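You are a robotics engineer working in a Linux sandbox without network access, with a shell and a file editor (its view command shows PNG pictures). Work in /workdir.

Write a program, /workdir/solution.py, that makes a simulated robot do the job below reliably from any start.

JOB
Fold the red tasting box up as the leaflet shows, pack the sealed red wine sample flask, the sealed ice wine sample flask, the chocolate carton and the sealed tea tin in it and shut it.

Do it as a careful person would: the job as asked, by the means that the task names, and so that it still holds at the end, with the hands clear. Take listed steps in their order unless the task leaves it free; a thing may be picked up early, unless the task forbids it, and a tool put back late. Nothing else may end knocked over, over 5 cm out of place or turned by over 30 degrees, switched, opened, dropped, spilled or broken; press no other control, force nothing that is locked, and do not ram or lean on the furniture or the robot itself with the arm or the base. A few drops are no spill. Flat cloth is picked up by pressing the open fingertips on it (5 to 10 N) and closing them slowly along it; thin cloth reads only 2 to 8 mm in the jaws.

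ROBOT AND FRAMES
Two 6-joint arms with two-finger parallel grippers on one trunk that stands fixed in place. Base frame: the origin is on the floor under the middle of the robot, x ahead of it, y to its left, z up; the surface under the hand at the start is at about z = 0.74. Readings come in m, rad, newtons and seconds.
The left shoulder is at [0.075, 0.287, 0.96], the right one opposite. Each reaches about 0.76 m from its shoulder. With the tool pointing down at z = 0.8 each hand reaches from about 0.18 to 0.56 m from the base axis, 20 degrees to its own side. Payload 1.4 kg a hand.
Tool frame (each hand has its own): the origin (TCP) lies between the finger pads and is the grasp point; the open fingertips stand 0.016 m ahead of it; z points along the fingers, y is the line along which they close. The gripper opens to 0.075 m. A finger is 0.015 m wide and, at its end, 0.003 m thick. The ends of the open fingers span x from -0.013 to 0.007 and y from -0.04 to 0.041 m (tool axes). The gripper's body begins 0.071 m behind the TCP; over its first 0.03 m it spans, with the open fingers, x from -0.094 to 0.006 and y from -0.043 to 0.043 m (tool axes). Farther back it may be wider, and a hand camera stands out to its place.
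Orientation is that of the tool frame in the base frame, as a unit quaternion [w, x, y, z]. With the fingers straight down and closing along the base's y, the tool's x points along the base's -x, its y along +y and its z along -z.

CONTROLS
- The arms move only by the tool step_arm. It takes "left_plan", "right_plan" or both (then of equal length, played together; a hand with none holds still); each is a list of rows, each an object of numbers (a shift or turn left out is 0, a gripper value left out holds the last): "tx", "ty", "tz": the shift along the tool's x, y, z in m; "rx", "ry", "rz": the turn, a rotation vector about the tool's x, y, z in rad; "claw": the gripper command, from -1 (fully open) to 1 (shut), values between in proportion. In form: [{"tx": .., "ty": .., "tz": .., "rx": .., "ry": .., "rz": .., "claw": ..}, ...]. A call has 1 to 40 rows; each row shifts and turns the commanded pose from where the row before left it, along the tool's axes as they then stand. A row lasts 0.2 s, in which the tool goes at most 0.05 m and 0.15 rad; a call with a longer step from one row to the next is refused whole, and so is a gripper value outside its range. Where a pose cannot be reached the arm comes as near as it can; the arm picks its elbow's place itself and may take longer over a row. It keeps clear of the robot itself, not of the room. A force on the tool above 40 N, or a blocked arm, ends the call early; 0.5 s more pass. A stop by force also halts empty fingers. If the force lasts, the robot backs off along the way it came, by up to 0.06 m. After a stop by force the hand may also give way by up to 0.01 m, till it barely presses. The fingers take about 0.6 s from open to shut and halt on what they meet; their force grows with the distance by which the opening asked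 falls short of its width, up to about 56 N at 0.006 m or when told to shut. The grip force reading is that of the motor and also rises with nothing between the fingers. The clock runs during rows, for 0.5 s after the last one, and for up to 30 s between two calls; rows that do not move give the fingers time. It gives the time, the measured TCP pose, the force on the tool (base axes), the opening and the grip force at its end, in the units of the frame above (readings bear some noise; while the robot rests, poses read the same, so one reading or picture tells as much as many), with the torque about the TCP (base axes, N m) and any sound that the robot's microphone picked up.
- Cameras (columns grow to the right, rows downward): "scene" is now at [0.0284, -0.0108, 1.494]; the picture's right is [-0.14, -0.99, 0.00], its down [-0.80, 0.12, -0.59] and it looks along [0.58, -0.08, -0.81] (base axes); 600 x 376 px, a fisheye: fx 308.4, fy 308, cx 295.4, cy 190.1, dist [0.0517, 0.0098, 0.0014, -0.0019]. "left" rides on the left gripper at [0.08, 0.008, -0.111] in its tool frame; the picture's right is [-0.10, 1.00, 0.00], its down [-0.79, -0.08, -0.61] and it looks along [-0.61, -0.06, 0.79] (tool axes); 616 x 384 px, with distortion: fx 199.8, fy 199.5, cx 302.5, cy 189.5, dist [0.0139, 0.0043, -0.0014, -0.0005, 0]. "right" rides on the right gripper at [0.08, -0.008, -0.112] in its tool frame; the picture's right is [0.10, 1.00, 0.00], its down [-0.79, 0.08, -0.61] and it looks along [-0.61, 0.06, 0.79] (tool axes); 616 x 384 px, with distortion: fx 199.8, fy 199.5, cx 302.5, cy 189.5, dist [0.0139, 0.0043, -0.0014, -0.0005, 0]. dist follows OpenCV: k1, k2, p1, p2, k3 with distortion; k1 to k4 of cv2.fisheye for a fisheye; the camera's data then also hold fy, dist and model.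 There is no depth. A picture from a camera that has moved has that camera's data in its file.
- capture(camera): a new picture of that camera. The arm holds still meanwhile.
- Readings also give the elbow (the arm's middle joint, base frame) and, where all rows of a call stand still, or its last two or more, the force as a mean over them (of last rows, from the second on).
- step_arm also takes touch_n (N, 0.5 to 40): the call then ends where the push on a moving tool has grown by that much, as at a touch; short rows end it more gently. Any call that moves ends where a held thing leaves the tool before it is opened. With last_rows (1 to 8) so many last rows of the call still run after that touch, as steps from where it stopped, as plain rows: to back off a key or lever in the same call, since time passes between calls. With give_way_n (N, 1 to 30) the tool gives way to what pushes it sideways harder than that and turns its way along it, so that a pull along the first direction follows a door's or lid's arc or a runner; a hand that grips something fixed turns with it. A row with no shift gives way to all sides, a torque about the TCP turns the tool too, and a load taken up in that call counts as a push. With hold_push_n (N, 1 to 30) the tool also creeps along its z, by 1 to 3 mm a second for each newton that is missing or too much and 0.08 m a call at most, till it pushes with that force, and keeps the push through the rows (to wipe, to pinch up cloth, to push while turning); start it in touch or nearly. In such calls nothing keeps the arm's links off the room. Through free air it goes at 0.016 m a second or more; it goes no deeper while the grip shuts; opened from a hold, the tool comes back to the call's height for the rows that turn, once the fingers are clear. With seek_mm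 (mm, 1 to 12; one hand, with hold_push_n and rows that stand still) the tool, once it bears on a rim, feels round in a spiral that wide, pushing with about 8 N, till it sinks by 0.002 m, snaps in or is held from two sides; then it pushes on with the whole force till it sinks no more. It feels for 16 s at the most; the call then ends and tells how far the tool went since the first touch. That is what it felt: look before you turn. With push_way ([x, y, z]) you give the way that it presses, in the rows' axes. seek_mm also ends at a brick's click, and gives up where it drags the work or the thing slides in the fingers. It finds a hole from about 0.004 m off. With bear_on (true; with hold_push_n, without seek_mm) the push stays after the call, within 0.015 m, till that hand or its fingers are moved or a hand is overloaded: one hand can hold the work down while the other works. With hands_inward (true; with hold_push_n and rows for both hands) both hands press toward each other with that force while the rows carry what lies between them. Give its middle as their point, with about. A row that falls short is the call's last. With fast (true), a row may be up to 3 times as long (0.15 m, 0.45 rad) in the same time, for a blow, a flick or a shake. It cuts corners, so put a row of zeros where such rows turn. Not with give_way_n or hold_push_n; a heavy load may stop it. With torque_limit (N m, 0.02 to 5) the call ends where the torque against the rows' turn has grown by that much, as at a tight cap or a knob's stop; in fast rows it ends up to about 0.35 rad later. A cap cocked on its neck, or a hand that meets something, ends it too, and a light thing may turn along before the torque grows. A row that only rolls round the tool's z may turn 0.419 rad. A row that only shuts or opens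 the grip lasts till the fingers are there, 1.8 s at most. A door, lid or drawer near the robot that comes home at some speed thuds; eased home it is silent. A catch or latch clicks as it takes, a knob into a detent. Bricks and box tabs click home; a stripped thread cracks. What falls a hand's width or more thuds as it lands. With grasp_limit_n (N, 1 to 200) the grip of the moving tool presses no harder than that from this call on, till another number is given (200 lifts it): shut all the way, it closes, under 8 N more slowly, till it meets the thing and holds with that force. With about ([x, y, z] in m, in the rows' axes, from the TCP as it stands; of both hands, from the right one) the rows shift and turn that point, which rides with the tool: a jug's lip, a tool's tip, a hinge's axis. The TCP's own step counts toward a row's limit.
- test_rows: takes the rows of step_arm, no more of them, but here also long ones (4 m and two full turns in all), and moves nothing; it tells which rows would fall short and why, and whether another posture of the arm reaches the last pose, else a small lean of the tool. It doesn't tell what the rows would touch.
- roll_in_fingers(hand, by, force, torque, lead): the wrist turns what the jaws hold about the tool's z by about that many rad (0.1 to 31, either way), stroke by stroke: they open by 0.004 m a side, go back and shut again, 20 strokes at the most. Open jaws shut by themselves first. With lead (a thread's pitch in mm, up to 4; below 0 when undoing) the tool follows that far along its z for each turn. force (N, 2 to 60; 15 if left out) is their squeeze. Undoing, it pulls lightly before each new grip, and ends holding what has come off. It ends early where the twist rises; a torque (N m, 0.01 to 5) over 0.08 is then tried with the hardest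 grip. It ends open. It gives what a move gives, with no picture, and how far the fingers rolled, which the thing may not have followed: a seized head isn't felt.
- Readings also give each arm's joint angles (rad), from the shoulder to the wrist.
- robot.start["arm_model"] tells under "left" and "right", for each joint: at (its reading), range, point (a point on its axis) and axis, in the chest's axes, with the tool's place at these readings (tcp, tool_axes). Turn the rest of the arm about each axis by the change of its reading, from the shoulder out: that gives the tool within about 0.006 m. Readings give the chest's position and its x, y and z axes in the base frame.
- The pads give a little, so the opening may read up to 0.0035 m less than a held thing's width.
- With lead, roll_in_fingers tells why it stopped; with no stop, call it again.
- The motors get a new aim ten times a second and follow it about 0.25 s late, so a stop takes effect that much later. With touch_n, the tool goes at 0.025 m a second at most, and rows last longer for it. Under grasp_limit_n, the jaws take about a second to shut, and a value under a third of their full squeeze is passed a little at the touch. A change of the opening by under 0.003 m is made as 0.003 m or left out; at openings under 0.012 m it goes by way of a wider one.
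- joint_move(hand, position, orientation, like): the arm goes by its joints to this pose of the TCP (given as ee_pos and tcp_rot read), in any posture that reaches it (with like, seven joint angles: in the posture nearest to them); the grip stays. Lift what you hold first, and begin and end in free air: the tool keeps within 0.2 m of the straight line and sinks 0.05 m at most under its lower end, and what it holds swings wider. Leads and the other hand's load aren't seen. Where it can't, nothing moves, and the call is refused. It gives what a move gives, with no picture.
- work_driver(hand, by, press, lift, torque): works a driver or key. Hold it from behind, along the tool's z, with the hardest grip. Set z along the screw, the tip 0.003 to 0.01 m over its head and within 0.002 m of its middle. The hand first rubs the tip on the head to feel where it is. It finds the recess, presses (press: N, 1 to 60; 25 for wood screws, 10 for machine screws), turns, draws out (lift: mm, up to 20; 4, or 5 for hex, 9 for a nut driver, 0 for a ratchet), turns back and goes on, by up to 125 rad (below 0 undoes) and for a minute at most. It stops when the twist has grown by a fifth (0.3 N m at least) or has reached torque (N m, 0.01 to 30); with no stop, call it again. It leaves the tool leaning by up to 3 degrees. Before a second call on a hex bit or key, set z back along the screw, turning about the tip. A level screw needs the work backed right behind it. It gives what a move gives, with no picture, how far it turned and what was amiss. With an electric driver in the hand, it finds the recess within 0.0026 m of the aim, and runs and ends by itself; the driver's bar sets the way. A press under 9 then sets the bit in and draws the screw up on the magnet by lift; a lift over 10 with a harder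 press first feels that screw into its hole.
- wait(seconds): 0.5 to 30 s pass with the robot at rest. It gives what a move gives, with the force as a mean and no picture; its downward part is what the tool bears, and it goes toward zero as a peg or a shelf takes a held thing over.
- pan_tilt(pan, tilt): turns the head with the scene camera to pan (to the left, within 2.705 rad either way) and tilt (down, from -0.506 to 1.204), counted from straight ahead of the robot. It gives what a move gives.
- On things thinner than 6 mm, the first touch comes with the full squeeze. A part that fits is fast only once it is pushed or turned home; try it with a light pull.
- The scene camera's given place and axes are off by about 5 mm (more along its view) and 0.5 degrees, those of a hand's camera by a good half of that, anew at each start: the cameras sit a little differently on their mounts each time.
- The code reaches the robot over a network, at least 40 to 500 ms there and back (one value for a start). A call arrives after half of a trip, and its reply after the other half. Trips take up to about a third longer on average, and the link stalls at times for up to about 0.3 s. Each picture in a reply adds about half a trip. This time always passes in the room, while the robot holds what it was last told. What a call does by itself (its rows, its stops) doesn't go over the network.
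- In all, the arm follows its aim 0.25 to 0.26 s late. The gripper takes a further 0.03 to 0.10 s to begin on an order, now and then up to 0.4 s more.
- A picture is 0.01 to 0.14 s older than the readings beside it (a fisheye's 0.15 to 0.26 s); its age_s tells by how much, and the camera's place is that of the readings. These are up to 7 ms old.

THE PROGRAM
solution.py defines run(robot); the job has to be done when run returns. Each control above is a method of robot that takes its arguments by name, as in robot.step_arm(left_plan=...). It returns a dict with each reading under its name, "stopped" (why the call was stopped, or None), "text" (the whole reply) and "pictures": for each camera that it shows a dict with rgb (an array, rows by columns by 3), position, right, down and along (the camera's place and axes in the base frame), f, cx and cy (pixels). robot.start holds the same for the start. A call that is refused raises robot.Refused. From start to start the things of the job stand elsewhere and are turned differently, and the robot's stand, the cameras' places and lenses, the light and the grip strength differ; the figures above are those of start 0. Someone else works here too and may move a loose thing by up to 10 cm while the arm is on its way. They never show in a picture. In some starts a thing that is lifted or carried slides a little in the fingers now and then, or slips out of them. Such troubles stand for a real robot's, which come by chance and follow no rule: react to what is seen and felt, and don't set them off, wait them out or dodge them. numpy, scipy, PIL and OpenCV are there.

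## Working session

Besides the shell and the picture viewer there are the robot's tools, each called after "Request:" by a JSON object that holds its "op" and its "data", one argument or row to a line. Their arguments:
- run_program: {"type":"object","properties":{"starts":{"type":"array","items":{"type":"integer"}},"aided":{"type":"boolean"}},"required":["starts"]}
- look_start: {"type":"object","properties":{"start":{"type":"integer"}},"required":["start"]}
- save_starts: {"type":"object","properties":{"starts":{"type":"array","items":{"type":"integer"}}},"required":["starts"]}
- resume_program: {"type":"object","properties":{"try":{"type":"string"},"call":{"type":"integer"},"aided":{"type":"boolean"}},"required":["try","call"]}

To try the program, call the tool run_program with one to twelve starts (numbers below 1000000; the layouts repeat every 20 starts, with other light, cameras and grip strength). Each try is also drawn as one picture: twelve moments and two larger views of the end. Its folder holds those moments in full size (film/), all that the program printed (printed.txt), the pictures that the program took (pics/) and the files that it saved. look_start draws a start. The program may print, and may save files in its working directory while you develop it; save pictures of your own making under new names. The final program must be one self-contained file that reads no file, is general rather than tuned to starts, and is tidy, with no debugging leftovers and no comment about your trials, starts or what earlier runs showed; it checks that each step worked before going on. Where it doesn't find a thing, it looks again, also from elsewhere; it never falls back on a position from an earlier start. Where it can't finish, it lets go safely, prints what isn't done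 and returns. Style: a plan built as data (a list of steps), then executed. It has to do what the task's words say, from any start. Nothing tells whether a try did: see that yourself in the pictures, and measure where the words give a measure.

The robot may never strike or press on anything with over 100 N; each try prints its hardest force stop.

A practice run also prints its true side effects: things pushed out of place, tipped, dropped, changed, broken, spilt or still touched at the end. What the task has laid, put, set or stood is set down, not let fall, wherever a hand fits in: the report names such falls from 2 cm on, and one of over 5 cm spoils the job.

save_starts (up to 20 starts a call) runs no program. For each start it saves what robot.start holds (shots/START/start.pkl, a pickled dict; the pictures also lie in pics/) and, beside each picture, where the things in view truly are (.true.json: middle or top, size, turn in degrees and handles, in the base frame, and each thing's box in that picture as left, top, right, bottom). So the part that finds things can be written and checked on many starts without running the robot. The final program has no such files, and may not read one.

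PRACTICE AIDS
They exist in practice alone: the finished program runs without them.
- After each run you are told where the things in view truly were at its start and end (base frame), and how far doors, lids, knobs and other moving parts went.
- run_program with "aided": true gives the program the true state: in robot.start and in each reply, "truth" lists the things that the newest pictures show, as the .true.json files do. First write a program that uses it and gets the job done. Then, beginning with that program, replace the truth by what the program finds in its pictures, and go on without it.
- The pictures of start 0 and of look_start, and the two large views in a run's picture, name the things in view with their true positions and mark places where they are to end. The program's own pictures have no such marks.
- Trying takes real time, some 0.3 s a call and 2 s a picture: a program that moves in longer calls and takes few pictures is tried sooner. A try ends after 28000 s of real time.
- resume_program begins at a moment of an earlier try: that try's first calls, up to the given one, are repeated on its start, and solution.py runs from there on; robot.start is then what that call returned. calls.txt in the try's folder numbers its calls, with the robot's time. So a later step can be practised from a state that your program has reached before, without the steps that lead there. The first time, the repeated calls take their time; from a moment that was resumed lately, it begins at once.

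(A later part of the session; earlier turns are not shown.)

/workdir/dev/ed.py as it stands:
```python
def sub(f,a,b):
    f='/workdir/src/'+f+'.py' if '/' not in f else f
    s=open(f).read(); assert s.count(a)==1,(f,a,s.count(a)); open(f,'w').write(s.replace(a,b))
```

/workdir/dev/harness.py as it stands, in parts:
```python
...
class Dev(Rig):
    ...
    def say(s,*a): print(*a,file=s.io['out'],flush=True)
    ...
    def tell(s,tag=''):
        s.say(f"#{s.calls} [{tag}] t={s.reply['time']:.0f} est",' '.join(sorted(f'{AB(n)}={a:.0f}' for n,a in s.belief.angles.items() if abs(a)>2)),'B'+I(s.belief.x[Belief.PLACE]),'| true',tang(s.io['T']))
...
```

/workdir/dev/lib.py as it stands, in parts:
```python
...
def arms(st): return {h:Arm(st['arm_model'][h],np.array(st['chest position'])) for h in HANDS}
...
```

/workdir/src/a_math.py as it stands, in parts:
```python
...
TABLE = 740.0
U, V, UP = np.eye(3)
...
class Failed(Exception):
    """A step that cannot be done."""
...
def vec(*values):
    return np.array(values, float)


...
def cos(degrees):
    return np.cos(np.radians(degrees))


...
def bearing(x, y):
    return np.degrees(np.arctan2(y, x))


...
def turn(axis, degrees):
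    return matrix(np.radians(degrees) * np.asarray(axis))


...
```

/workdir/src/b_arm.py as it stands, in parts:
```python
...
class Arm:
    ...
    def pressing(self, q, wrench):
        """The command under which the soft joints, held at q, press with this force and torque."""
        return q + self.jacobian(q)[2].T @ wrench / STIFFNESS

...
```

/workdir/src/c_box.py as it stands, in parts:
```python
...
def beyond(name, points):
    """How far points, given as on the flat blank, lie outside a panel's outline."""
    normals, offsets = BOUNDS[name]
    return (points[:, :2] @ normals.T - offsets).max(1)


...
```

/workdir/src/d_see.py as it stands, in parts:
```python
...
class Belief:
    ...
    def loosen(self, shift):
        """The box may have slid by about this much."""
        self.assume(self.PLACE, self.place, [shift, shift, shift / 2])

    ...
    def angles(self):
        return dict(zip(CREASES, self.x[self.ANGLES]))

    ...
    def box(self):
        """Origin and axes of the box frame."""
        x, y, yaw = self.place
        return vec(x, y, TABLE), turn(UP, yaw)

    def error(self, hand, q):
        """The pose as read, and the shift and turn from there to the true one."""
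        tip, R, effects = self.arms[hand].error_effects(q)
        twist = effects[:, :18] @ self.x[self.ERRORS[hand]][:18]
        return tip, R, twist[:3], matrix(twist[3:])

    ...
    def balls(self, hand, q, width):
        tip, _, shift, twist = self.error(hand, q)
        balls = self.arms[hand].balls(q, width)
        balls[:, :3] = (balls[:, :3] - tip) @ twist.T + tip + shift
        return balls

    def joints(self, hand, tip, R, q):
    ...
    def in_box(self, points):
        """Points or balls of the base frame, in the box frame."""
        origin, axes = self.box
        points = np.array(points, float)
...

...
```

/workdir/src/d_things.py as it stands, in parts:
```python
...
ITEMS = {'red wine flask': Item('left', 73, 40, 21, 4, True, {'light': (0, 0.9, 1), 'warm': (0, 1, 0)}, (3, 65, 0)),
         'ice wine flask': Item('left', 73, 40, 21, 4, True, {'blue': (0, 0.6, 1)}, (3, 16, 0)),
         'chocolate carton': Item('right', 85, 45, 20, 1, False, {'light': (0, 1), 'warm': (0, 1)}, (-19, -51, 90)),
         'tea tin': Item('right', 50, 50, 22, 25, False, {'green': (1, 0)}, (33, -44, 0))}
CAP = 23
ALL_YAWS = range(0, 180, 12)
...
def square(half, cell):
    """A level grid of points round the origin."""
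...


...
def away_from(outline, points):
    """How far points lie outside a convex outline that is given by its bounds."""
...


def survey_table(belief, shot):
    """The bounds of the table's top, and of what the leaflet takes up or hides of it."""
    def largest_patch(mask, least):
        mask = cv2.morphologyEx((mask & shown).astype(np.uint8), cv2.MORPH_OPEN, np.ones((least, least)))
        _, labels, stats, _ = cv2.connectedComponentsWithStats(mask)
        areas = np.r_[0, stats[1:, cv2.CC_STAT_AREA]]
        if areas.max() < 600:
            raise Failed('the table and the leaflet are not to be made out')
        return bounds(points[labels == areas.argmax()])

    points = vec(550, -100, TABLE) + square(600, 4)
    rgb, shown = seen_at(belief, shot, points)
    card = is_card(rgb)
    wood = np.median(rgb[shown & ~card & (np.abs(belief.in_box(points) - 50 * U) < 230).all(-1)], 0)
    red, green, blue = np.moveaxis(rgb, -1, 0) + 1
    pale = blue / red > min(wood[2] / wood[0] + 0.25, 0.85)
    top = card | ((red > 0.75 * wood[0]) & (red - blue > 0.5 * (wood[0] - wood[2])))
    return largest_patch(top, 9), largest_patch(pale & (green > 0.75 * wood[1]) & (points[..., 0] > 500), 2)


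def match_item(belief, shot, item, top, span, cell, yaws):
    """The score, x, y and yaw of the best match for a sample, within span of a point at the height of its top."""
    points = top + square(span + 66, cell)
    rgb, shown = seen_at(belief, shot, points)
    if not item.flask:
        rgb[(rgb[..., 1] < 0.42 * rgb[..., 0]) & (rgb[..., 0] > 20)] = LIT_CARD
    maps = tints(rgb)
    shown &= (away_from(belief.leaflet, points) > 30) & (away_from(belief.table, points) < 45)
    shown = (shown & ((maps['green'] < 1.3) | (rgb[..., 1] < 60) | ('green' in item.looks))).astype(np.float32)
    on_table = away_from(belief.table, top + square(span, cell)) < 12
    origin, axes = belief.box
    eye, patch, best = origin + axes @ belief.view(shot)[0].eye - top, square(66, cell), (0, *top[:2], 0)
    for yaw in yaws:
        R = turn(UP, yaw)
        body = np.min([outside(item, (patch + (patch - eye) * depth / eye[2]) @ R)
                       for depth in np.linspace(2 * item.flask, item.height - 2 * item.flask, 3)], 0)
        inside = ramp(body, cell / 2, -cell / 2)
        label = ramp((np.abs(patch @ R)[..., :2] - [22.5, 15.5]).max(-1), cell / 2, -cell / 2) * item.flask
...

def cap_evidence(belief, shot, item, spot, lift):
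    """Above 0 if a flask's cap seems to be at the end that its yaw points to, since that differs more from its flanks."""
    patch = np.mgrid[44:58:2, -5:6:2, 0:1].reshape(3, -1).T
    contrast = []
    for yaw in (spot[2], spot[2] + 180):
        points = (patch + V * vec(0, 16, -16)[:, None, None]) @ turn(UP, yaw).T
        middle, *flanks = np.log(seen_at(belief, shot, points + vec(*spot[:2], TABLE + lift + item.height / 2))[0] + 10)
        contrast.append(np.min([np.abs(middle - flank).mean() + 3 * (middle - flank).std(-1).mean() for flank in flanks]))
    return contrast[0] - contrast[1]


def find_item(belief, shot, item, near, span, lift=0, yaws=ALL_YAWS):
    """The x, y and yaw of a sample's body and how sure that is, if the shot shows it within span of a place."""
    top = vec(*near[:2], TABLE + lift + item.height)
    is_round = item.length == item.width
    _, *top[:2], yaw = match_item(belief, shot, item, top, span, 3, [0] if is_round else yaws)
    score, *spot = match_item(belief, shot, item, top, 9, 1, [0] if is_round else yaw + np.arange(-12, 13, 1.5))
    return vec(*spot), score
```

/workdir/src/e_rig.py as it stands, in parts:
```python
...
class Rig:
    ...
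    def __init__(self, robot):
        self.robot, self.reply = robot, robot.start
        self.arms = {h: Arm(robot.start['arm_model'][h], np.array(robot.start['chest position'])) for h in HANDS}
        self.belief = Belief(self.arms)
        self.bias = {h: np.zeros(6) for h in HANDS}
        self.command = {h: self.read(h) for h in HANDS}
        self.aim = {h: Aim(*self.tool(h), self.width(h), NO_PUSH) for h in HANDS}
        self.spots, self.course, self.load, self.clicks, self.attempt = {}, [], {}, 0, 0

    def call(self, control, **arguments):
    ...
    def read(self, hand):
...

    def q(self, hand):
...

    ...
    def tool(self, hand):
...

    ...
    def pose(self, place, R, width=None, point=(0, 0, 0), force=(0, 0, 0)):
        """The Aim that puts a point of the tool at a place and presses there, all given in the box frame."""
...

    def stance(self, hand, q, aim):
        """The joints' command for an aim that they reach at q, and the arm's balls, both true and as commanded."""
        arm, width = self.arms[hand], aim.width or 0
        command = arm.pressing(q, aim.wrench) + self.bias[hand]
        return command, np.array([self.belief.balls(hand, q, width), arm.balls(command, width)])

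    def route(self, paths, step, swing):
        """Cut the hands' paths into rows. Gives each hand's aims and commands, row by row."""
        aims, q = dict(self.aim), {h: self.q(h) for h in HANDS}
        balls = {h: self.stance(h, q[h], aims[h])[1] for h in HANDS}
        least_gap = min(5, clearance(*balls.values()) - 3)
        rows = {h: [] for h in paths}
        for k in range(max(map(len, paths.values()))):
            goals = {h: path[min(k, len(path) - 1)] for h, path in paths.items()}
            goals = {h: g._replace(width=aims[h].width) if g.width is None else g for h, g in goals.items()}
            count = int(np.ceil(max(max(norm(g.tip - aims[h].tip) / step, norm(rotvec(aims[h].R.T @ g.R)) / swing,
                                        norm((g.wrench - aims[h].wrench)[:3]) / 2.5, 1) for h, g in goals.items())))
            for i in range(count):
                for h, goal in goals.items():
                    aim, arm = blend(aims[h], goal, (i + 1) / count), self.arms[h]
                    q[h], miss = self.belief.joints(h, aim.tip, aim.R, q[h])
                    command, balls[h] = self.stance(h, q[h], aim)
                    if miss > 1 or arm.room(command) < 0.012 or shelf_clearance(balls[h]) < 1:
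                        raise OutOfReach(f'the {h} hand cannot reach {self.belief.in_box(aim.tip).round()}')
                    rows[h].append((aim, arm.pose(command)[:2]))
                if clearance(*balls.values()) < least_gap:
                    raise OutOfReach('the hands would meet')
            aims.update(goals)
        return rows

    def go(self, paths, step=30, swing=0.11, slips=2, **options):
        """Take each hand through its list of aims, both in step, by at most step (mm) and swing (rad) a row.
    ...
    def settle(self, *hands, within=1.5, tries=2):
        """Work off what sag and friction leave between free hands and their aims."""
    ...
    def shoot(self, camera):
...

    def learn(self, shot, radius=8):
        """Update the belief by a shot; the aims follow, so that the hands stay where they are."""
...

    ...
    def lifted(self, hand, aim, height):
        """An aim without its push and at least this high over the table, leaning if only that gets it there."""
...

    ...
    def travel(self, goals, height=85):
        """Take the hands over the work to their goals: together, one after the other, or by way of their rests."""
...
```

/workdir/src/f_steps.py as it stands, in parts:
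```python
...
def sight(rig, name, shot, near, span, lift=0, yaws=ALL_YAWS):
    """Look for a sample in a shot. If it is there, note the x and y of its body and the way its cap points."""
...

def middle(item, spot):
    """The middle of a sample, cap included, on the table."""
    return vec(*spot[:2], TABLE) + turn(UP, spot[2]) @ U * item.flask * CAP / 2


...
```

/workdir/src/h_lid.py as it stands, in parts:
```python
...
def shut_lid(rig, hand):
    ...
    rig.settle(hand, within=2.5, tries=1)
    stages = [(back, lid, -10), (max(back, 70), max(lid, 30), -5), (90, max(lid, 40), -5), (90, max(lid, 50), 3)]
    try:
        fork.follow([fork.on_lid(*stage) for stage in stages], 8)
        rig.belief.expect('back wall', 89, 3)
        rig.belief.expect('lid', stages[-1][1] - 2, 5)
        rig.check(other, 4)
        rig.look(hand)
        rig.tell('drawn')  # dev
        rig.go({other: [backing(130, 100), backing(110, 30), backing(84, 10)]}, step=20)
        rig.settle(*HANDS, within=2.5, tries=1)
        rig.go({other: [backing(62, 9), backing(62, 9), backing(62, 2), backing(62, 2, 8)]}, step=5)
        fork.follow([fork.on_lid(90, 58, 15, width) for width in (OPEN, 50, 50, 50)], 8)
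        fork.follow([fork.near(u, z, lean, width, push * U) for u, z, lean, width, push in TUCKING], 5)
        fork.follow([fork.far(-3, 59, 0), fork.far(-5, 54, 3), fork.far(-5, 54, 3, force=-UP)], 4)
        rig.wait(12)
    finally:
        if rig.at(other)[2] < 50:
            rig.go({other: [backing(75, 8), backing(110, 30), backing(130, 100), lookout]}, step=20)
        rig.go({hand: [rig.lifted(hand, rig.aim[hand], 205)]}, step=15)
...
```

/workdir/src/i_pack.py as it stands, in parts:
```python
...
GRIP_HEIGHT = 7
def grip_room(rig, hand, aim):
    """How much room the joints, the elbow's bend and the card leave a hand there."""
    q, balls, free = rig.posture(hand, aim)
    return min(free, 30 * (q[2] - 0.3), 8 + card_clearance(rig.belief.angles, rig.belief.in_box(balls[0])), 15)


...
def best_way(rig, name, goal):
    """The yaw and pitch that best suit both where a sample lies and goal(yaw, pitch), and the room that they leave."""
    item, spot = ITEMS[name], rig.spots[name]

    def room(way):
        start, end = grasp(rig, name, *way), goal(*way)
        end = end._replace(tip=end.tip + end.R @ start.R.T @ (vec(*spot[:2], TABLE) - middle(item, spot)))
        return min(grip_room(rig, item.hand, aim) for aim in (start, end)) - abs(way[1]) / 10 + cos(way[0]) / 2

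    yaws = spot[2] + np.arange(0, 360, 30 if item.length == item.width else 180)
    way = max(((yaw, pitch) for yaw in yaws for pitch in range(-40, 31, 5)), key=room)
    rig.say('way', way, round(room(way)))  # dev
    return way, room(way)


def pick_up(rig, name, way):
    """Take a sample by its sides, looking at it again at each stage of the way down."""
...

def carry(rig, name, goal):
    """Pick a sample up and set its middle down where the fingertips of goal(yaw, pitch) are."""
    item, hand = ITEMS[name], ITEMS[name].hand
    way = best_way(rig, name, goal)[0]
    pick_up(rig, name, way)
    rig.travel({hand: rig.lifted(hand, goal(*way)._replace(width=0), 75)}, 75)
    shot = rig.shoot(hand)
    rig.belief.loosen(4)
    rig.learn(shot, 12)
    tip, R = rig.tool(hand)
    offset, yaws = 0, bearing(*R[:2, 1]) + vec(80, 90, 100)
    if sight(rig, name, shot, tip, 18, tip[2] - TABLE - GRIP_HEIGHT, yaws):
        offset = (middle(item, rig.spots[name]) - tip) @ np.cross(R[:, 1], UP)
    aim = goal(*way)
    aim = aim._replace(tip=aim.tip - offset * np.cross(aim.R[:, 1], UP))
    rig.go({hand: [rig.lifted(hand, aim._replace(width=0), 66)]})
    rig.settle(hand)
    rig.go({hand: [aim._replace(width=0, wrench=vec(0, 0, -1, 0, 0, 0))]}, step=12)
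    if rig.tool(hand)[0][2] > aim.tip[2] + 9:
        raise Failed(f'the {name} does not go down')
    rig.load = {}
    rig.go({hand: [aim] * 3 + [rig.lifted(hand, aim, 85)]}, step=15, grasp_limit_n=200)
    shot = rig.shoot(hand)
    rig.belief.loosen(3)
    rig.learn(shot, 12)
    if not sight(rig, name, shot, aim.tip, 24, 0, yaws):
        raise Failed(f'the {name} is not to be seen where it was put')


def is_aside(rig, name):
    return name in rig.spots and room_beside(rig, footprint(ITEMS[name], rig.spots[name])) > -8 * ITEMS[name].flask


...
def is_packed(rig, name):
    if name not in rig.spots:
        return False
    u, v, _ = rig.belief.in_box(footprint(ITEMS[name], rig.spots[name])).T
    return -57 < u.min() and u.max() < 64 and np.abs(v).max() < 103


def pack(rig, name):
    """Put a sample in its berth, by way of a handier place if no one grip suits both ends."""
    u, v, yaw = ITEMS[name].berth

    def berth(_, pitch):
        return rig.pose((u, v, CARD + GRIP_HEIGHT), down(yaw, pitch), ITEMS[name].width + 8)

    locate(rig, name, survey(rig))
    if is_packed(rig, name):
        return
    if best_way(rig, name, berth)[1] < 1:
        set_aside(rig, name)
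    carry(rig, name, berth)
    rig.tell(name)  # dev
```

```bash
cd /workdir; cat dev/harness.py; echo ------; cat dev/dry.py; echo ------; cat dev/ed.py dev/mk.py dev/final.py dev/e9.py; cat dev/sum.sh dev/seg.sh dev/dryall.sh
```

```text
import pickle, traceback
DRY=False; DIG=0; CHEAT=False
def I(v): return ','.join(str(int(round(x))) for x in v)
def AB(n): return ''.join(w[0] for w in n.replace('red tasting box ','').replace('lid wing','wing').replace('lid flap','tuck').split()).upper()
def tang(T): return ' '.join(sorted(f"{AB(t['name'])}={t['now']:.{DIG}f}" for t in T or [] if 'now' in t and abs(t['now'])>2))+''.join(f" B{I(np.array(t['centre'])*1000)},{t['yaw']+90:.0f},{t.get('tilt',0):.0f}" for t in T or [] if t['name']=='red tasting box')
class Dev(Rig):
    def __init__(s,robot):
        s.io=dict(out=open('out.txt','w'),log=[],states={},T=None,A={})
        if STATE:
            d=pickle.loads(STATE); A={}
            for h in HANDS: A[h]=Arm.__new__(Arm); A[h].__dict__.update(d['arms'][h])
            b=Belief(A); b.__dict__.update(d['belief']); d.update(arms=A,belief=b,aim={h:Aim(*a) for h,a in d['aim'].items()},load={h:Aim(*a) for h,a in (d['load'] or {}).items()},robot=robot); s.__dict__.update(d)
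        else: s.calls=0; Rig.__init__(s,robot)
    def mark(s):
        d={k:v for k,v in s.__dict__.items() if k not in('io','robot')}
        d.update(arms={h:a.__dict__ for h,a in s.arms.items()},belief={k:v for k,v in s.belief.__dict__.items() if k!='arms'},aim={h:tuple(a) for h,a in s.aim.items()},load={h:tuple(a) for h,a in s.load.items()},reply={k:v for k,v in s.reply.items() if k not in('pictures','truth')})
        s.io['states'][s.calls]=pickle.dumps(d)
    def say(s,*a): print(*a,file=s.io['out'],flush=True)
    def call(s,control,**k):
        s.mark(); r=Rig.call(s,control,**k); s.calls+=1
        if r.get('truth'): s.io['T']=r['truth']
        for t in r.get('truth') or []:
            n=t['name'].replace('red tasting box ','').replace('lid wing','wing').replace('lid flap','tuck')
            if 'now' in t and n in CREASES: s.io['A'][n]=(t['now'],s.calls)
        extra=[(k,r[k]) for k in r if not any(x in k for x in ('allow','arm_model','_ee_pos','_tcp_rot','contact_force','wrist_torque','gripper_width','finger_force','joint angles','_elbow','chest','head pan','mean force','stops so far')) and k not in ('stopped','text','time','truth','pictures','taken')]
        if extra: s.say(f'#{s.calls} !!',str(extra)[:200])
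        return r
    def show(s,*hs,tag=''):
        o=f'#{s.calls} {tag}'
        for h in hs:
            t=s.at(h); o+=f" {h[0]} {I(t)} e {I(t-s.belief.in_box(s.aim[h].tip))} F {I(s.reply[h+'_contact_force'])} w{s.width(h):.0f}"
        s.say(o,'|',tang(s.io['T']))
    def go(s,paths,*a,**k):
        import sys
        try: Rig.go(s,paths,*a,**k)
        finally:
            f=sys._getframe(1)
            if f.f_code.co_name not in ('settle','calibrate','travel','take'): s.show(*(HANDS if f.f_code.co_name=='follow' else paths),tag=f.f_code.co_name)
    def shoot(s,camera):
        sh=Rig.shoot(s,camera); s.io['log'].append(dict(call=s.calls,shot=(camera,sh.picture,sh.q,sh.widths),x=s.belief.x.copy(),P=s.belief.P.copy(),truth=s.io['T'])); return sh
    def look(s,camera,*a,**k):
        if DRY: s.calls+=1; return {n:(50,50) for n in PANELS}
        r=Rig.look(s,camera,*a,**k); s.io['log'][-1].update(x1=s.belief.x.copy(),counts=r)
        if not r: s.say(f'#{s.calls} look {camera} FAILED')
        return r
    def tell(s,tag=''):
        s.say(f"#{s.calls} [{tag}] t={s.reply['time']:.0f} est",' '.join(sorted(f'{AB(n)}={a:.0f}' for n,a in s.belief.angles.items() if abs(a)>2)),'B'+I(s.belief.x[Belief.PLACE]),'| true',tang(s.io['T']))
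    def titems(s):
        T={t['name']:t for t in s.io['T'] or []}; b=T.get('red tasting box')
        if b: s.say('items',' '.join(f"{n.replace('sealed ','')[:3]} {I((np.array(t['centre'])-b['centre'])*1000@turn(UP,b['yaw']+90))},{t['yaw']-b['yaw']:.0f}" for n,t in T.items() if 'sealed' in n or 'choc' in n))
    def measured(s,creases):
        if not DRY: s.io['log'][-1].update(measure=creases,xm=s.belief.x.copy(),Pm=s.belief.P.copy(),A=dict(s.io['A']))
    def cheat(s):
        for n,(a,c) in s.io['A'].items():
            if abs(a-s.belief.angles[n])>6 and c>s.calls-4:
                s.say('CHEAT' if CHEAT else 'OFF',n,round(s.belief.angles[n]),round(a))
                if CHEAT: s.belief.expect(n,a,2)
def run(robot):
    np.set_printoptions(suppress=True,linewidth=200,precision=2)
    g=Dev(robot); _rv=Belief.revise
    def rv(b,*a):
        A=b.angles; r=not DRY and _rv(b,*a)
        if r: g.say(f'#{g.calls} REVISED',*(f'{AB(n)} {A[n]:.0f}->{x:.0f}' for n,x in b.angles.items() if x!=A[n]))
        return r
    Belief.revise=rv
    try: main(g)
    except Exception: g.say(f'#{g.calls}',' / '.join(l.strip() for l in traceback.format_exc().splitlines() if 'File' in l and 'line' in l)[-300:],traceback.format_exc().splitlines()[-1])
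    g.mark(); pickle.dump(g.io['log'],open('log.pkl','wb')); pickle.dump(g.io['states'],open('states.pkl','wb'))
------
# kinematic dry run of solution.py: dry.py [start]
import os,sys; D='/tmp/dry/'+(sys.argv+['x'])[1]; os.makedirs(D,exist_ok=True); os.chdir(D)
_n,__name__=__name__,'<run_path>'; exec(compile(open('/workdir/solution.py').read(),'solution.py','exec')); __name__=_n
DRY=True
class Fake:
    class Refused(Exception): pass
    def __init__(s,n):
        s.lim=dict(left=200,right=200)
        s.start=pickle.load(open(f'/workdir/shots/{n}/start.pkl','rb')); s.r={k:v for k,v in s.start.items() if k not in('arm_model',)}
        g=Dev(s); s.a=g.arms; s.c=dict(g.command); s.r.update(g.reply); s.r.update(stopped=None,text='')
    def step_arm(s,**k):
        for h in HANDS:
            if h+'_plan' not in k: continue
            p,R=s.c[h]; p=p-TIP*R[:,2]; q=np.array(s.r[h+'_joint angles'])[JOINTS]; n=len(k[h+'_plan'])
            for w in k[h+'_plan']:
                t=np.array([w['tx'],w['ty'],w['tz']]); r=[w['rx'],w['ry'],w['rz']]; assert norm(t)<=0.05 and norm(r)<=0.15,(t,r)
                p=p+R@t*1000; R=R@matrix(r); q=s.a[h].solve(p+TIP*R[:,2],R,q)[0]
            s.c[h]=(p+TIP*R[:,2],R); s.r.update({h+'_ee_pos':p/1000,h+'_tcp_rot':np.roll(Rotation.from_matrix(R).as_quat(),1),h+'_joint angles':np.insert(q,2,0),h+'_gripper_width':max(0.001,(1-w['claw'])*0.0375)})
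            s.lim[h]=k.get('grasp_limit_n',s.lim[h])
            if s.lim[h]==10: s.r[h+'_gripper_width']=max(0.045,s.r[h+'_gripper_width'])
        s.r['time']+=0.2*n+0.7; return dict(s.r)
    def wait(s,seconds): s.r['time']+=seconds; return dict(s.r)
    def pan_tilt(s,**k): return dict(s.r)
    joint_move=pan_tilt
    def capture(s,camera): return dict(pictures=s.start['pictures'])
_go=Dev.go
def go(s,paths,*a,**k):
    _go(s,paths,*a,**k)
    for h in paths:
        q=s.belief.joints(h,*s.aim[h][:2],s.q(h))[0]; p,R=s.arms[h].pose(q)[:2]
        s.robot.r.update({h+'_ee_pos':(p-TIP*R[:,2])/1000,h+'_tcp_rot':np.roll(Rotation.from_matrix(R).as_quat(),1),h+'_joint angles':np.insert(q,2,0)})
    s.reply=dict(s.robot.r)
Dev.go=go
import json,glob
NM={'red wine flask':'sealed red wine sample flask','ice wine flask':'sealed ice wine sample flask','chocolate carton':'chocolate carton','tea tin':'sealed tea tin'}
WORLD={}
def fake_cal(g):
    T={}
    for f in glob.glob(f'/workdir/shots/{n}/pics/*.true.json'): T.update({t['name']:t for t in json.load(open(f))['things']})
    b=g.belief; t=T['red tasting box']; b.x[60:63]=1000*t['centre'][0],1000*t['centre'][1],(t['yaw']+270)%360-180
    try: b.table,b.leaflet=pickle.load(open('/workdir/dev/tables.pkl','rb'))[int(n)%20]
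    except Exception: b.table,b.leaflet=bounds(vec(700,-300,0)+square(600,600).reshape(-1,3)),bounds(vec(1000,0,0)+square(250,250).reshape(-1,3))
    for k,v in NM.items():
        y=T[v]['yaw']+90; WORLD[k]=vec(*(1000*np.array(T[v]['centre'])-11.5*ITEMS[k].flask*turn(UP,y)@U)[:2],y)
    park(g)
PLAN[0]=PLAN[0]._replace(act=fake_cal)
def sight(g,name,shot,near,span,lift=0,yaws=0):
    if lift or span==24: WORLD[name]=vec(*near[:2],bearing(*np.cross(g.aim[ITEMS[name].hand].R[:,1],UP)[:2]))
    g.spots[name]=WORLD.setdefault(name,g.spots.get(name)); return True
Dev.learn=lambda s,*a,**k:True
_pt=press_tabs
def press_tabs(g,h): _pt(g,h); g.clicks=2
PLAN[:]=[p._replace(act=press_tabs) if p.act is _pt else p for p in PLAN]
if __name__=='__main__':
  for n in sys.argv[1:] or [11]:
    f=Fake(n); t0=f.r['time']; run(f)
    print(n,' ; '.join(l.strip() for l in open('out.txt') if any(k in l for k in ('MISHAP','File')))[:130],'sim s',round(f.r['time']-t0))
------
def sub(f,a,b):
    f='/workdir/src/'+f+'.py' if '/' not in f else f
    s=open(f).read(); assert s.count(a)==1,(f,a,s.count(a)); open(f,'w').write(s.replace(a,b))
# mk.py exp1,exp2 [RUN CALL]
import sys,pickle,glob
st=None
if len(sys.argv)>2: st=pickle.load(open(glob.glob(f'/workdir/runs/{sys.argv[2]}*/states.pkl')[0],'rb'))[int(sys.argv[3])]
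rd=lambda n:open(f'/workdir/dev/{n}.py').read()
open('/workdir/solution.py','w').write(''.join(open(f).read() for f in sorted(glob.glob('/workdir/src/*.py')))+f'\nSTATE={st!r}\n'+rd('harness')+''.join(rd(n) for n in sys.argv[1].split(',')))
# builds the final solution.py (no harness, no dev lines)
import glob
s=''.join(l for f in sorted(glob.glob('/workdir/src/*.py')) for l in open(f) if not l.rstrip().endswith('# dev'))
open('/workdir/solution.py','w').write(s.rstrip()+'\n')
def main(g):
    for i in range(getattr(g,'step',0),len(PLAN)):
        g.step=i
        if PLAN[i].purpose.startswith(STOP): break
        carry_out(g,PLAN[i],TRIES)
        if PLAN[i].act in (pack,shut_lid): g.titems()
    g.tell('END')
STOP='xx'; TRIES=4
# sum.sh RUN [pattern]: brief log
for d in /workdir/runs/$1*/; do echo "--${d##*runs/}"; grep -E "${2:-== .* [0-9]$|MISHAP|CHEAT|OFF|FAILED|File|!!|END|items}" $d/out.txt | sed -E 's/File "solution.py", line [0-9]+, in (run|main|carry_out)( \/ )?//g' | cut -c1-${3:-170}; done
# seg.sh RUN_start from to [n] [width] [drop]
grep -v OFF /workdir/runs/$1/out.txt | sed -E "s/ (${6:-LBE|LFE|RBE|RFE})=-?[0-9]+//g; s/np.float64//; s/File \"solution.py\", line [0-9]+, in (run|main|carry_out)( \/ )?//g" | awk -v a="$2" -v b="$3" '$0~a{p=1} p&&$0~b{exit} p' | cut -c1-${5:-150} | head -${4:-60}
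export OMP_NUM_THREADS=1 OPENBLAS_NUM_THREADS=1
(echo ${@:-$(seq 0 19)}) | tr ' ' '\n' | xargs -P2 -n1 python3 /workdir/dev/dry.py | sed -E 's/File "solution.py", line [0-9]+, in (run|main|carry_out)( \/ )?//g' | sort -n | cut -c1-330
```

```bash
cd /workdir; cat dev/lib.py; cat dev/pics.py; ls runs | tail -15; df -h . | tail -1
```

```text
import glob,pickle,sys,json,time,copy
for _f in sorted(glob.glob('/workdir/src/*.py')): exec(compile(open(_f).read(),_f,'exec'))
np.set_printoptions(suppress=True,linewidth=200,precision=2)
def start(n): return pickle.load(open(f'/workdir/shots/{n}/start.pkl','rb'))
def truth(n):
    T={}
    for f in glob.glob(f'/workdir/shots/{n}/pics/*.true.json'):
        j=json.load(open(f))
        for t in (j if isinstance(j,list) else j.get('things',j)): T[t['name']]=t
    return T
def arms(st): return {h:Arm(st['arm_model'][h],np.array(st['chest position'])) for h in HANDS}
def mkshot(cam,pic,read): return Shot(cam,pic,{h:np.array(read[h+'_joint angles'])[JOINTS] for h in HANDS},{h:1000*read[h+'_gripper_width'] for h in HANDS})
def total(r): return tuple(np.sum(list(r.values()),0).tolist())
def draw(b,shot,z=2,text=''):
    im=cv2.resize(np.ascontiguousarray(shot.picture['rgb'][...,::-1]),None,fx=z,fy=z,interpolation=cv2.INTER_CUBIC); v=b.view(shot)[0]; pl=placed(b.angles)
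    T,S=(np.array(c)[RIM_PANEL] for c in zip(*pl.values())); P=np.einsum('nij,nj->ni',T,RIM)+S
    ok=(first_hit(pl,v.eye,P)>1-2/np.linalg.norm(P-v.eye,axis=1))&v.shows(P,b.in_box(shot.balls(b)))
    for p in v.project(P[ok]): cv2.circle(im,tuple(int(round(a*16)) for a in (p+.5)*z-.5),10,(0,255,0),-1,cv2.LINE_AA,4)
    if shot.camera!='scene': im=np.ascontiguousarray(im[::-1,::-1])
    cv2.putText(im,text,(4,16),0,0.5,(255,255,0),1); return im
def sheet(ims,cols,scale=1,name='/workdir/view/a.jpg'):
    H=max(i.shape[0] for i in ims); W=max(i.shape[1] for i in ims); ims=[np.pad(i,((0,H-i.shape[0]),(0,W-i.shape[1]),(0,0))) for i in ims]
    ims+=[ims[0]*0]*(-len(ims)%cols); S=np.vstack([np.hstack(ims[i:i+cols]) for i in range(0,len(ims),cols)])
    cv2.imwrite(name,cv2.resize(S,None,fx=scale,fy=scale,interpolation=cv2.INTER_AREA),[1,90])
NAMES={'red wine flask':'sealed red wine sample flask','ice wine flask':'sealed ice wine sample flask','chocolate carton':'chocolate carton','tea tin':'sealed tea tin'}
def ortho(b,sh,c,yaw,z,half=(70,45),res=0.5):
    v=b.view(sh)[0]; g=np.mgrid[half[0]:-half[0]:-res,half[1]:-half[1]:-res,0:1].transpose(1,2,3,0)[:,:,0]
    P=g@turn(UP,yaw).T+vec(c[0],c[1],TABLE+z); return np.ascontiguousarray(sample(sh.rgb,v.project(b.in_box(P)))[...,::-1].astype(np.uint8))
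def itemdata():
    for d in sorted(glob.glob('/workdir/runs/023_*')):
        n=int(d[-3:]); L=pickle.load(open(d+'/log.pkl','rb')); k=max(i for i,l in enumerate(L) if 'x1' in l)
        b=Belief(arms(start(n%20))); b.x=L[k]['x1'].copy(); b.x[54:60]=0; b.P=L[k+1]['P']
        hov={nm:Shot(*L[k+1+i]['shot']) for nm,i in zip(NAMES,(0,6,1,7)) if k+1+i<len(L)}
        b.table,b.leaflet=survey_table(b,Shot(*L[0]['shot']))
        yield n,b,Shot(*L[0]['shot']),hov,truth(n%20),L[k+1:]
def load(run,call):
    d=pickle.loads(pickle.load(open(glob.glob(f'/workdir/runs/{run}*/states.pkl')[0],'rb'))[call]); A={}
    for h in HANDS: A[h]=Arm.__new__(Arm); A[h].__dict__.update(d['arms'][h])
    b=Belief(A); b.__dict__.update(d['belief']); d.update(arms=A,belief=b,aim={h:Aim(*a) for h,a in d['aim'].items()})
    g=Rig.__new__(Rig); g.__dict__.update(d); g.say=print; return g
def logs(run): return pickle.load(open(glob.glob(f'/workdir/runs/{run}*/log.pkl')[0],'rb'))
def states(d):
    return pickle.load(open(f'/workdir/runs/{d}/states.pkl','rb'))
def rigof(blob):
    d=pickle.loads(blob); A={}
    for h in HANDS: A[h]=Arm.__new__(Arm); A[h].__dict__.update(d['arms'][h])
    b=Belief(A); b.__dict__.update(d['belief']); d.update(arms=A,belief=b,aim={h:Aim(*a) for h,a in d['aim'].items()})
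    g=Rig.__new__(Rig); g.__dict__.update(d); g.say=print; return g
def runs(n): return [d.split('/')[-1] for d in sorted(glob.glob(f'/workdir/runs/{n}_*'))]
# pics.py RUN cols scale sel  (sel: python slice or list of call numbers)
exec(open('/workdir/dev/lib.py').read())
d=sorted(glob.glob(f'/workdir/runs/{sys.argv[1]}*/'))[-1]; L=pickle.load(open(d+'log.pkl','rb')); sel=sys.argv[4]
L=eval(f'L[{sel}]') if ':' in sel else [l for l in L if l['call'] in eval(f'[{sel}]')]
b=Belief(arms(start(11))); ims=[]
for l in L:
    b.x=l.get('x1',l['x']); sh=Shot(*l['shot']); t=f"#{l['call']} {sh.camera} {total(l['counts']) if l.get('counts') else ''}"
    if len(sys.argv)>5: b.x=b.x.copy(); b.x[61]+=5000
    ims.append(draw(b,sh,float(sys.argv[3]),t))
sheet(ims,int(sys.argv[2]))
048_start4
048_start6
048_start7
049_start25
049_start28
049_start29
049_start30
049_start31
049_start32
049_start33
049_start35
049_start36
049_start37
049_start38
049_start39
/dev/vda        252G  7.7G   74G  10% /
```

```bash
cd /workdir; cp -r src /tmp/src_049; python3 - <<'EOF'
exec(open('dev/ed.py').read())
# 1 balls
sub('d_see','''        tip, _, shift, twist = self.error(hand, q)
        balls = self.arms[hand].balls(q, width)
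        balls[:, :3] = (balls[:, :3] - tip) @ twist.T + tip + shift
        return balls
''','''        arm, zeroed, (tip, R) = self.arms[hand], q + self.x[self.ERRORS[hand]][:6], self.tool(hand, q)
        (near_tip, near_R, *_), balls = arm.pose(zeroed), arm.balls(zeroed, width)
        balls[:, :3] = (balls[:, :3] - near_tip) @ near_R @ R.T + tip
        return balls
''')
# 6 clip
sub('e_rig','''        command = arm.pressing(q, aim.wrench) + self.bias[hand]
''','''        command = np.clip(arm.pressing(q, aim.wrench) + self.bias[hand], *(arm.limits + [0.013, -0.013]).T)
''')
sub('e_rig','arm.room(command) < 0.012','arm.room(q[h]) < -0.01')
# 3 guard
sub('h_lid','''        rig.tell('drawn')  # dev
''','''        rig.tell('drawn')  # dev
        if rig.belief.angles['back wall'] < 84:
            raise Failed('the back wall does not come up with the lid')
''')
# 5 things
sub('d_things','''def survey_table(belief, shot):''','''def off_table(belief, points):
    """How far points lie beyond the table, whose near edge may be hidden by the robot's shelf."""
    return np.minimum(away_from(belief.table, points), away_from(belief.table, points + 70 * U))


def survey_table(belief, shot):''')
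sub('d_things',"(away_from(belief.table, points) < 45)","(off_table(belief, points) < 45)")
sub('d_things',"away_from(belief.table, top + square(span, cell)) < 12","off_table(belief, top + square(span, cell)) < 12")
sub('d_things',"(-19, -51, 90)","(-17, -54, 90)")
sub('d_things',"(33, -44, 0)","(37, -46, 0)")
sub('d_things',"def cap_evidence(belief, shot, item, spot, lift):","def cap_evidence(belief, shot, item, spot):")
sub('d_things',"TABLE + lift + item.height / 2","TABLE + item.height / 2")
s=open('src/f_steps.py').read()
a=s.index('def sight('); b=s.index('def middle(')
s=s[:a]+'''def sight(rig, name, shot, near, span, yaws=ALL_YAWS):
    """Look for a sample in a shot. If it is there, note the x and y of its body and the way its cap points.
    In the box, where a cap shows poorly, that is the way in which it was put there."""
    item = ITEMS[name]
    spot = find_item(rig.belief, shot, item, near, span, 0, yaws)
    rig.spots.pop(name, None)
    rig.say('sight', name[:4], shot.camera, *(() if spot is None else (rig.belief.in_box(spot)[:2].round(), spot[2], round(cap_evidence(rig.belief, shot, item, spot), 2) if item.flask else '')))  # dev
    if spot is None:
        return False
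    if item.flask:
        is_inside = name in rig.headings and beyond('floor', rig.belief.in_box([spot]))[0] < 0
        ahead = cos(spot[2] - rig.headings[name]) if is_inside else cap_evidence(rig.belief, shot, item, spot)
        spot[2] += 180 * (ahead < 0)
    rig.spots[name] = spot
    return True


'''+s[b:]
open('src/f_steps.py','w').write(s)
sub('d_things','''    """The x, y and yaw of a sample's body and how sure that is, if the shot shows it within span of a place."""''','''    """The x, y and yaw of a sample's body, if the shot shows it within span of a place and this high over the table."""''')
sub('d_things',"    return vec(*spot), score\n","    return vec(*spot) if score > 0.4 else None\n")
sub('e_rig',"        self.spots, self.course, self.load, self.clicks, self.attempt = {}, [], {}, 0, 0\n","        self.spots, self.headings, self.load, self.course, self.clicks, self.attempt = {}, {}, {}, [], 0, 0\n")
s=open('src/i_pack.py').read()
a=s.index('def carry('); b=s.index('def is_aside(')
s=s[:a]+'''def lengthwise(R):
    """The level direction in which a sample lies between fingers with these tool axes."""
    return np.cross(R[:, 1], UP)


def carry(rig, name, goal, entry=0):
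    """Pick a sample up and set its middle down where the fingertips of goal(yaw, pitch) are.
    Till it is just over the other samples, it comes down beside that place by the shift entry."""
    item, hand = ITEMS[name], ITEMS[name].hand
    way = best_way(rig, name, goal)[0]
    pick_up(rig, name, way)
    tip, R = rig.tool(hand)
    height, sense = tip[2] - TABLE, np.sign(turn(UP, rig.spots.pop(name)[2])[:, 0] @ lengthwise(R))
    rig.travel({hand: rig.lifted(hand, goal(*way)._replace(width=0), 75)}, 75)
    shot = rig.shoot(hand)
    rig.belief.loosen(4)
    rig.learn(shot, 12)
    (tip, R), aim = rig.tool(hand), goal(*way)
    yaws = bearing(*sense * lengthwise(aim.R)[:2]) + vec(0, -10, 10)
    held = find_item(rig.belief, shot, item, tip, 18, tip[2] - TABLE - GRIP_HEIGHT, yaws)
    offset = sense * item.flask * CAP / 2 + (0 if held is None else (held - tip) @ lengthwise(R))
    rig.say('held', None if held is None else round(offset - sense * item.flask * CAP / 2), 'sense', sense, 'height', round(height, 1))  # dev
    place = aim._replace(tip=aim.tip - offset * lengthwise(aim.R), width=0)
    beside = place._replace(tip=place.tip + entry)
    rig.go({hand: [rig.lifted(hand, beside, 66)]})
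    rig.settle(hand)
    rig.go({hand: [rig.lifted(hand, beside, 36), rig.lifted(hand, place, 34)]}, step=12)
    rig.settle(hand, tries=1)
    rig.go({hand: [place, place._replace(wrench=vec(0, 0, -3, 0, 0, 0))]}, step=10)
    if rig.tool(hand)[0][2] - place.tip[2] > height - GRIP_HEIGHT + 4.5:
        raise Failed(f'the {name} does not go down')
    rig.load, rig.headings[name], opened = {}, yaws[0], place._replace(width=aim.width)
    rig.go({hand: [place] + [opened] * 3 + [rig.lifted(hand, opened, 85)]}, step=15, grasp_limit_n=200)
    shot = rig.shoot(hand)
    rig.belief.loosen(3)
    rig.learn(shot, 12)
    if not sight(rig, name, shot, place.tip, 24, yaws):
        raise Failed(f'the {name} is not to be seen where it was put')


'''+s[b:]
open('src/i_pack.py','w').write(s)
sub('i_pack',"8 + card_clearance","3 + card_clearance")
sub('i_pack',"range(-40, 31, 5)","range(-40, 46, 5)")
sub('i_pack',"-57 < u.min() and u.max() < 64 and np.abs(v).max() < 103","-64 < u.min() and u.max() < 70 and np.abs(v).max() < 110")
sub('i_pack',"[1] < 1:","[1] < 0:")
sub('i_pack',"    carry(rig, name, berth)\n","    carry(rig, name, berth, rig.belief.box[1] @ vec(u, v, 0) * -0.2)\n")
EOF
grep -n "grasp_limit" src/*.py | cut -c1-170
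```

```text
src/g_fold.py:235:    rig.pinch({h: grip(h, way, 0) for h in HANDS}, grasp_limit_n=min(squeeze + 8 * rig.attempt, 200))
src/g_fold.py:239:    both([(0, 20, 40, 0, moved)], grasp_limit_n=200)
src/g_fold.py:310:    rig.go({hand: [pinch(12, 0)] * 2}, grasp_limit_n=8)
src/g_fold.py:312:    rig.go({hand: [pinch(12, 24)] * 2}, grasp_limit_n=200)
src/i_pack.py:52:    rig.go({hand: [rig.aim[hand]._replace(width=0)] * 2}, grasp_limit_n=10)
src/i_pack.py:90:    rig.go({hand: [place] + [opened] * 3 + [rig.lifted(hand, opened, 85)]}, step=15, grasp_limit_n=200)
src/z_run.py:55:    rig.go({h: [aim] * 3 + [rig.lifted(h, aim, 85)] for h, aim in opened.items()}, step=15, grasp_limit_n=200)
```

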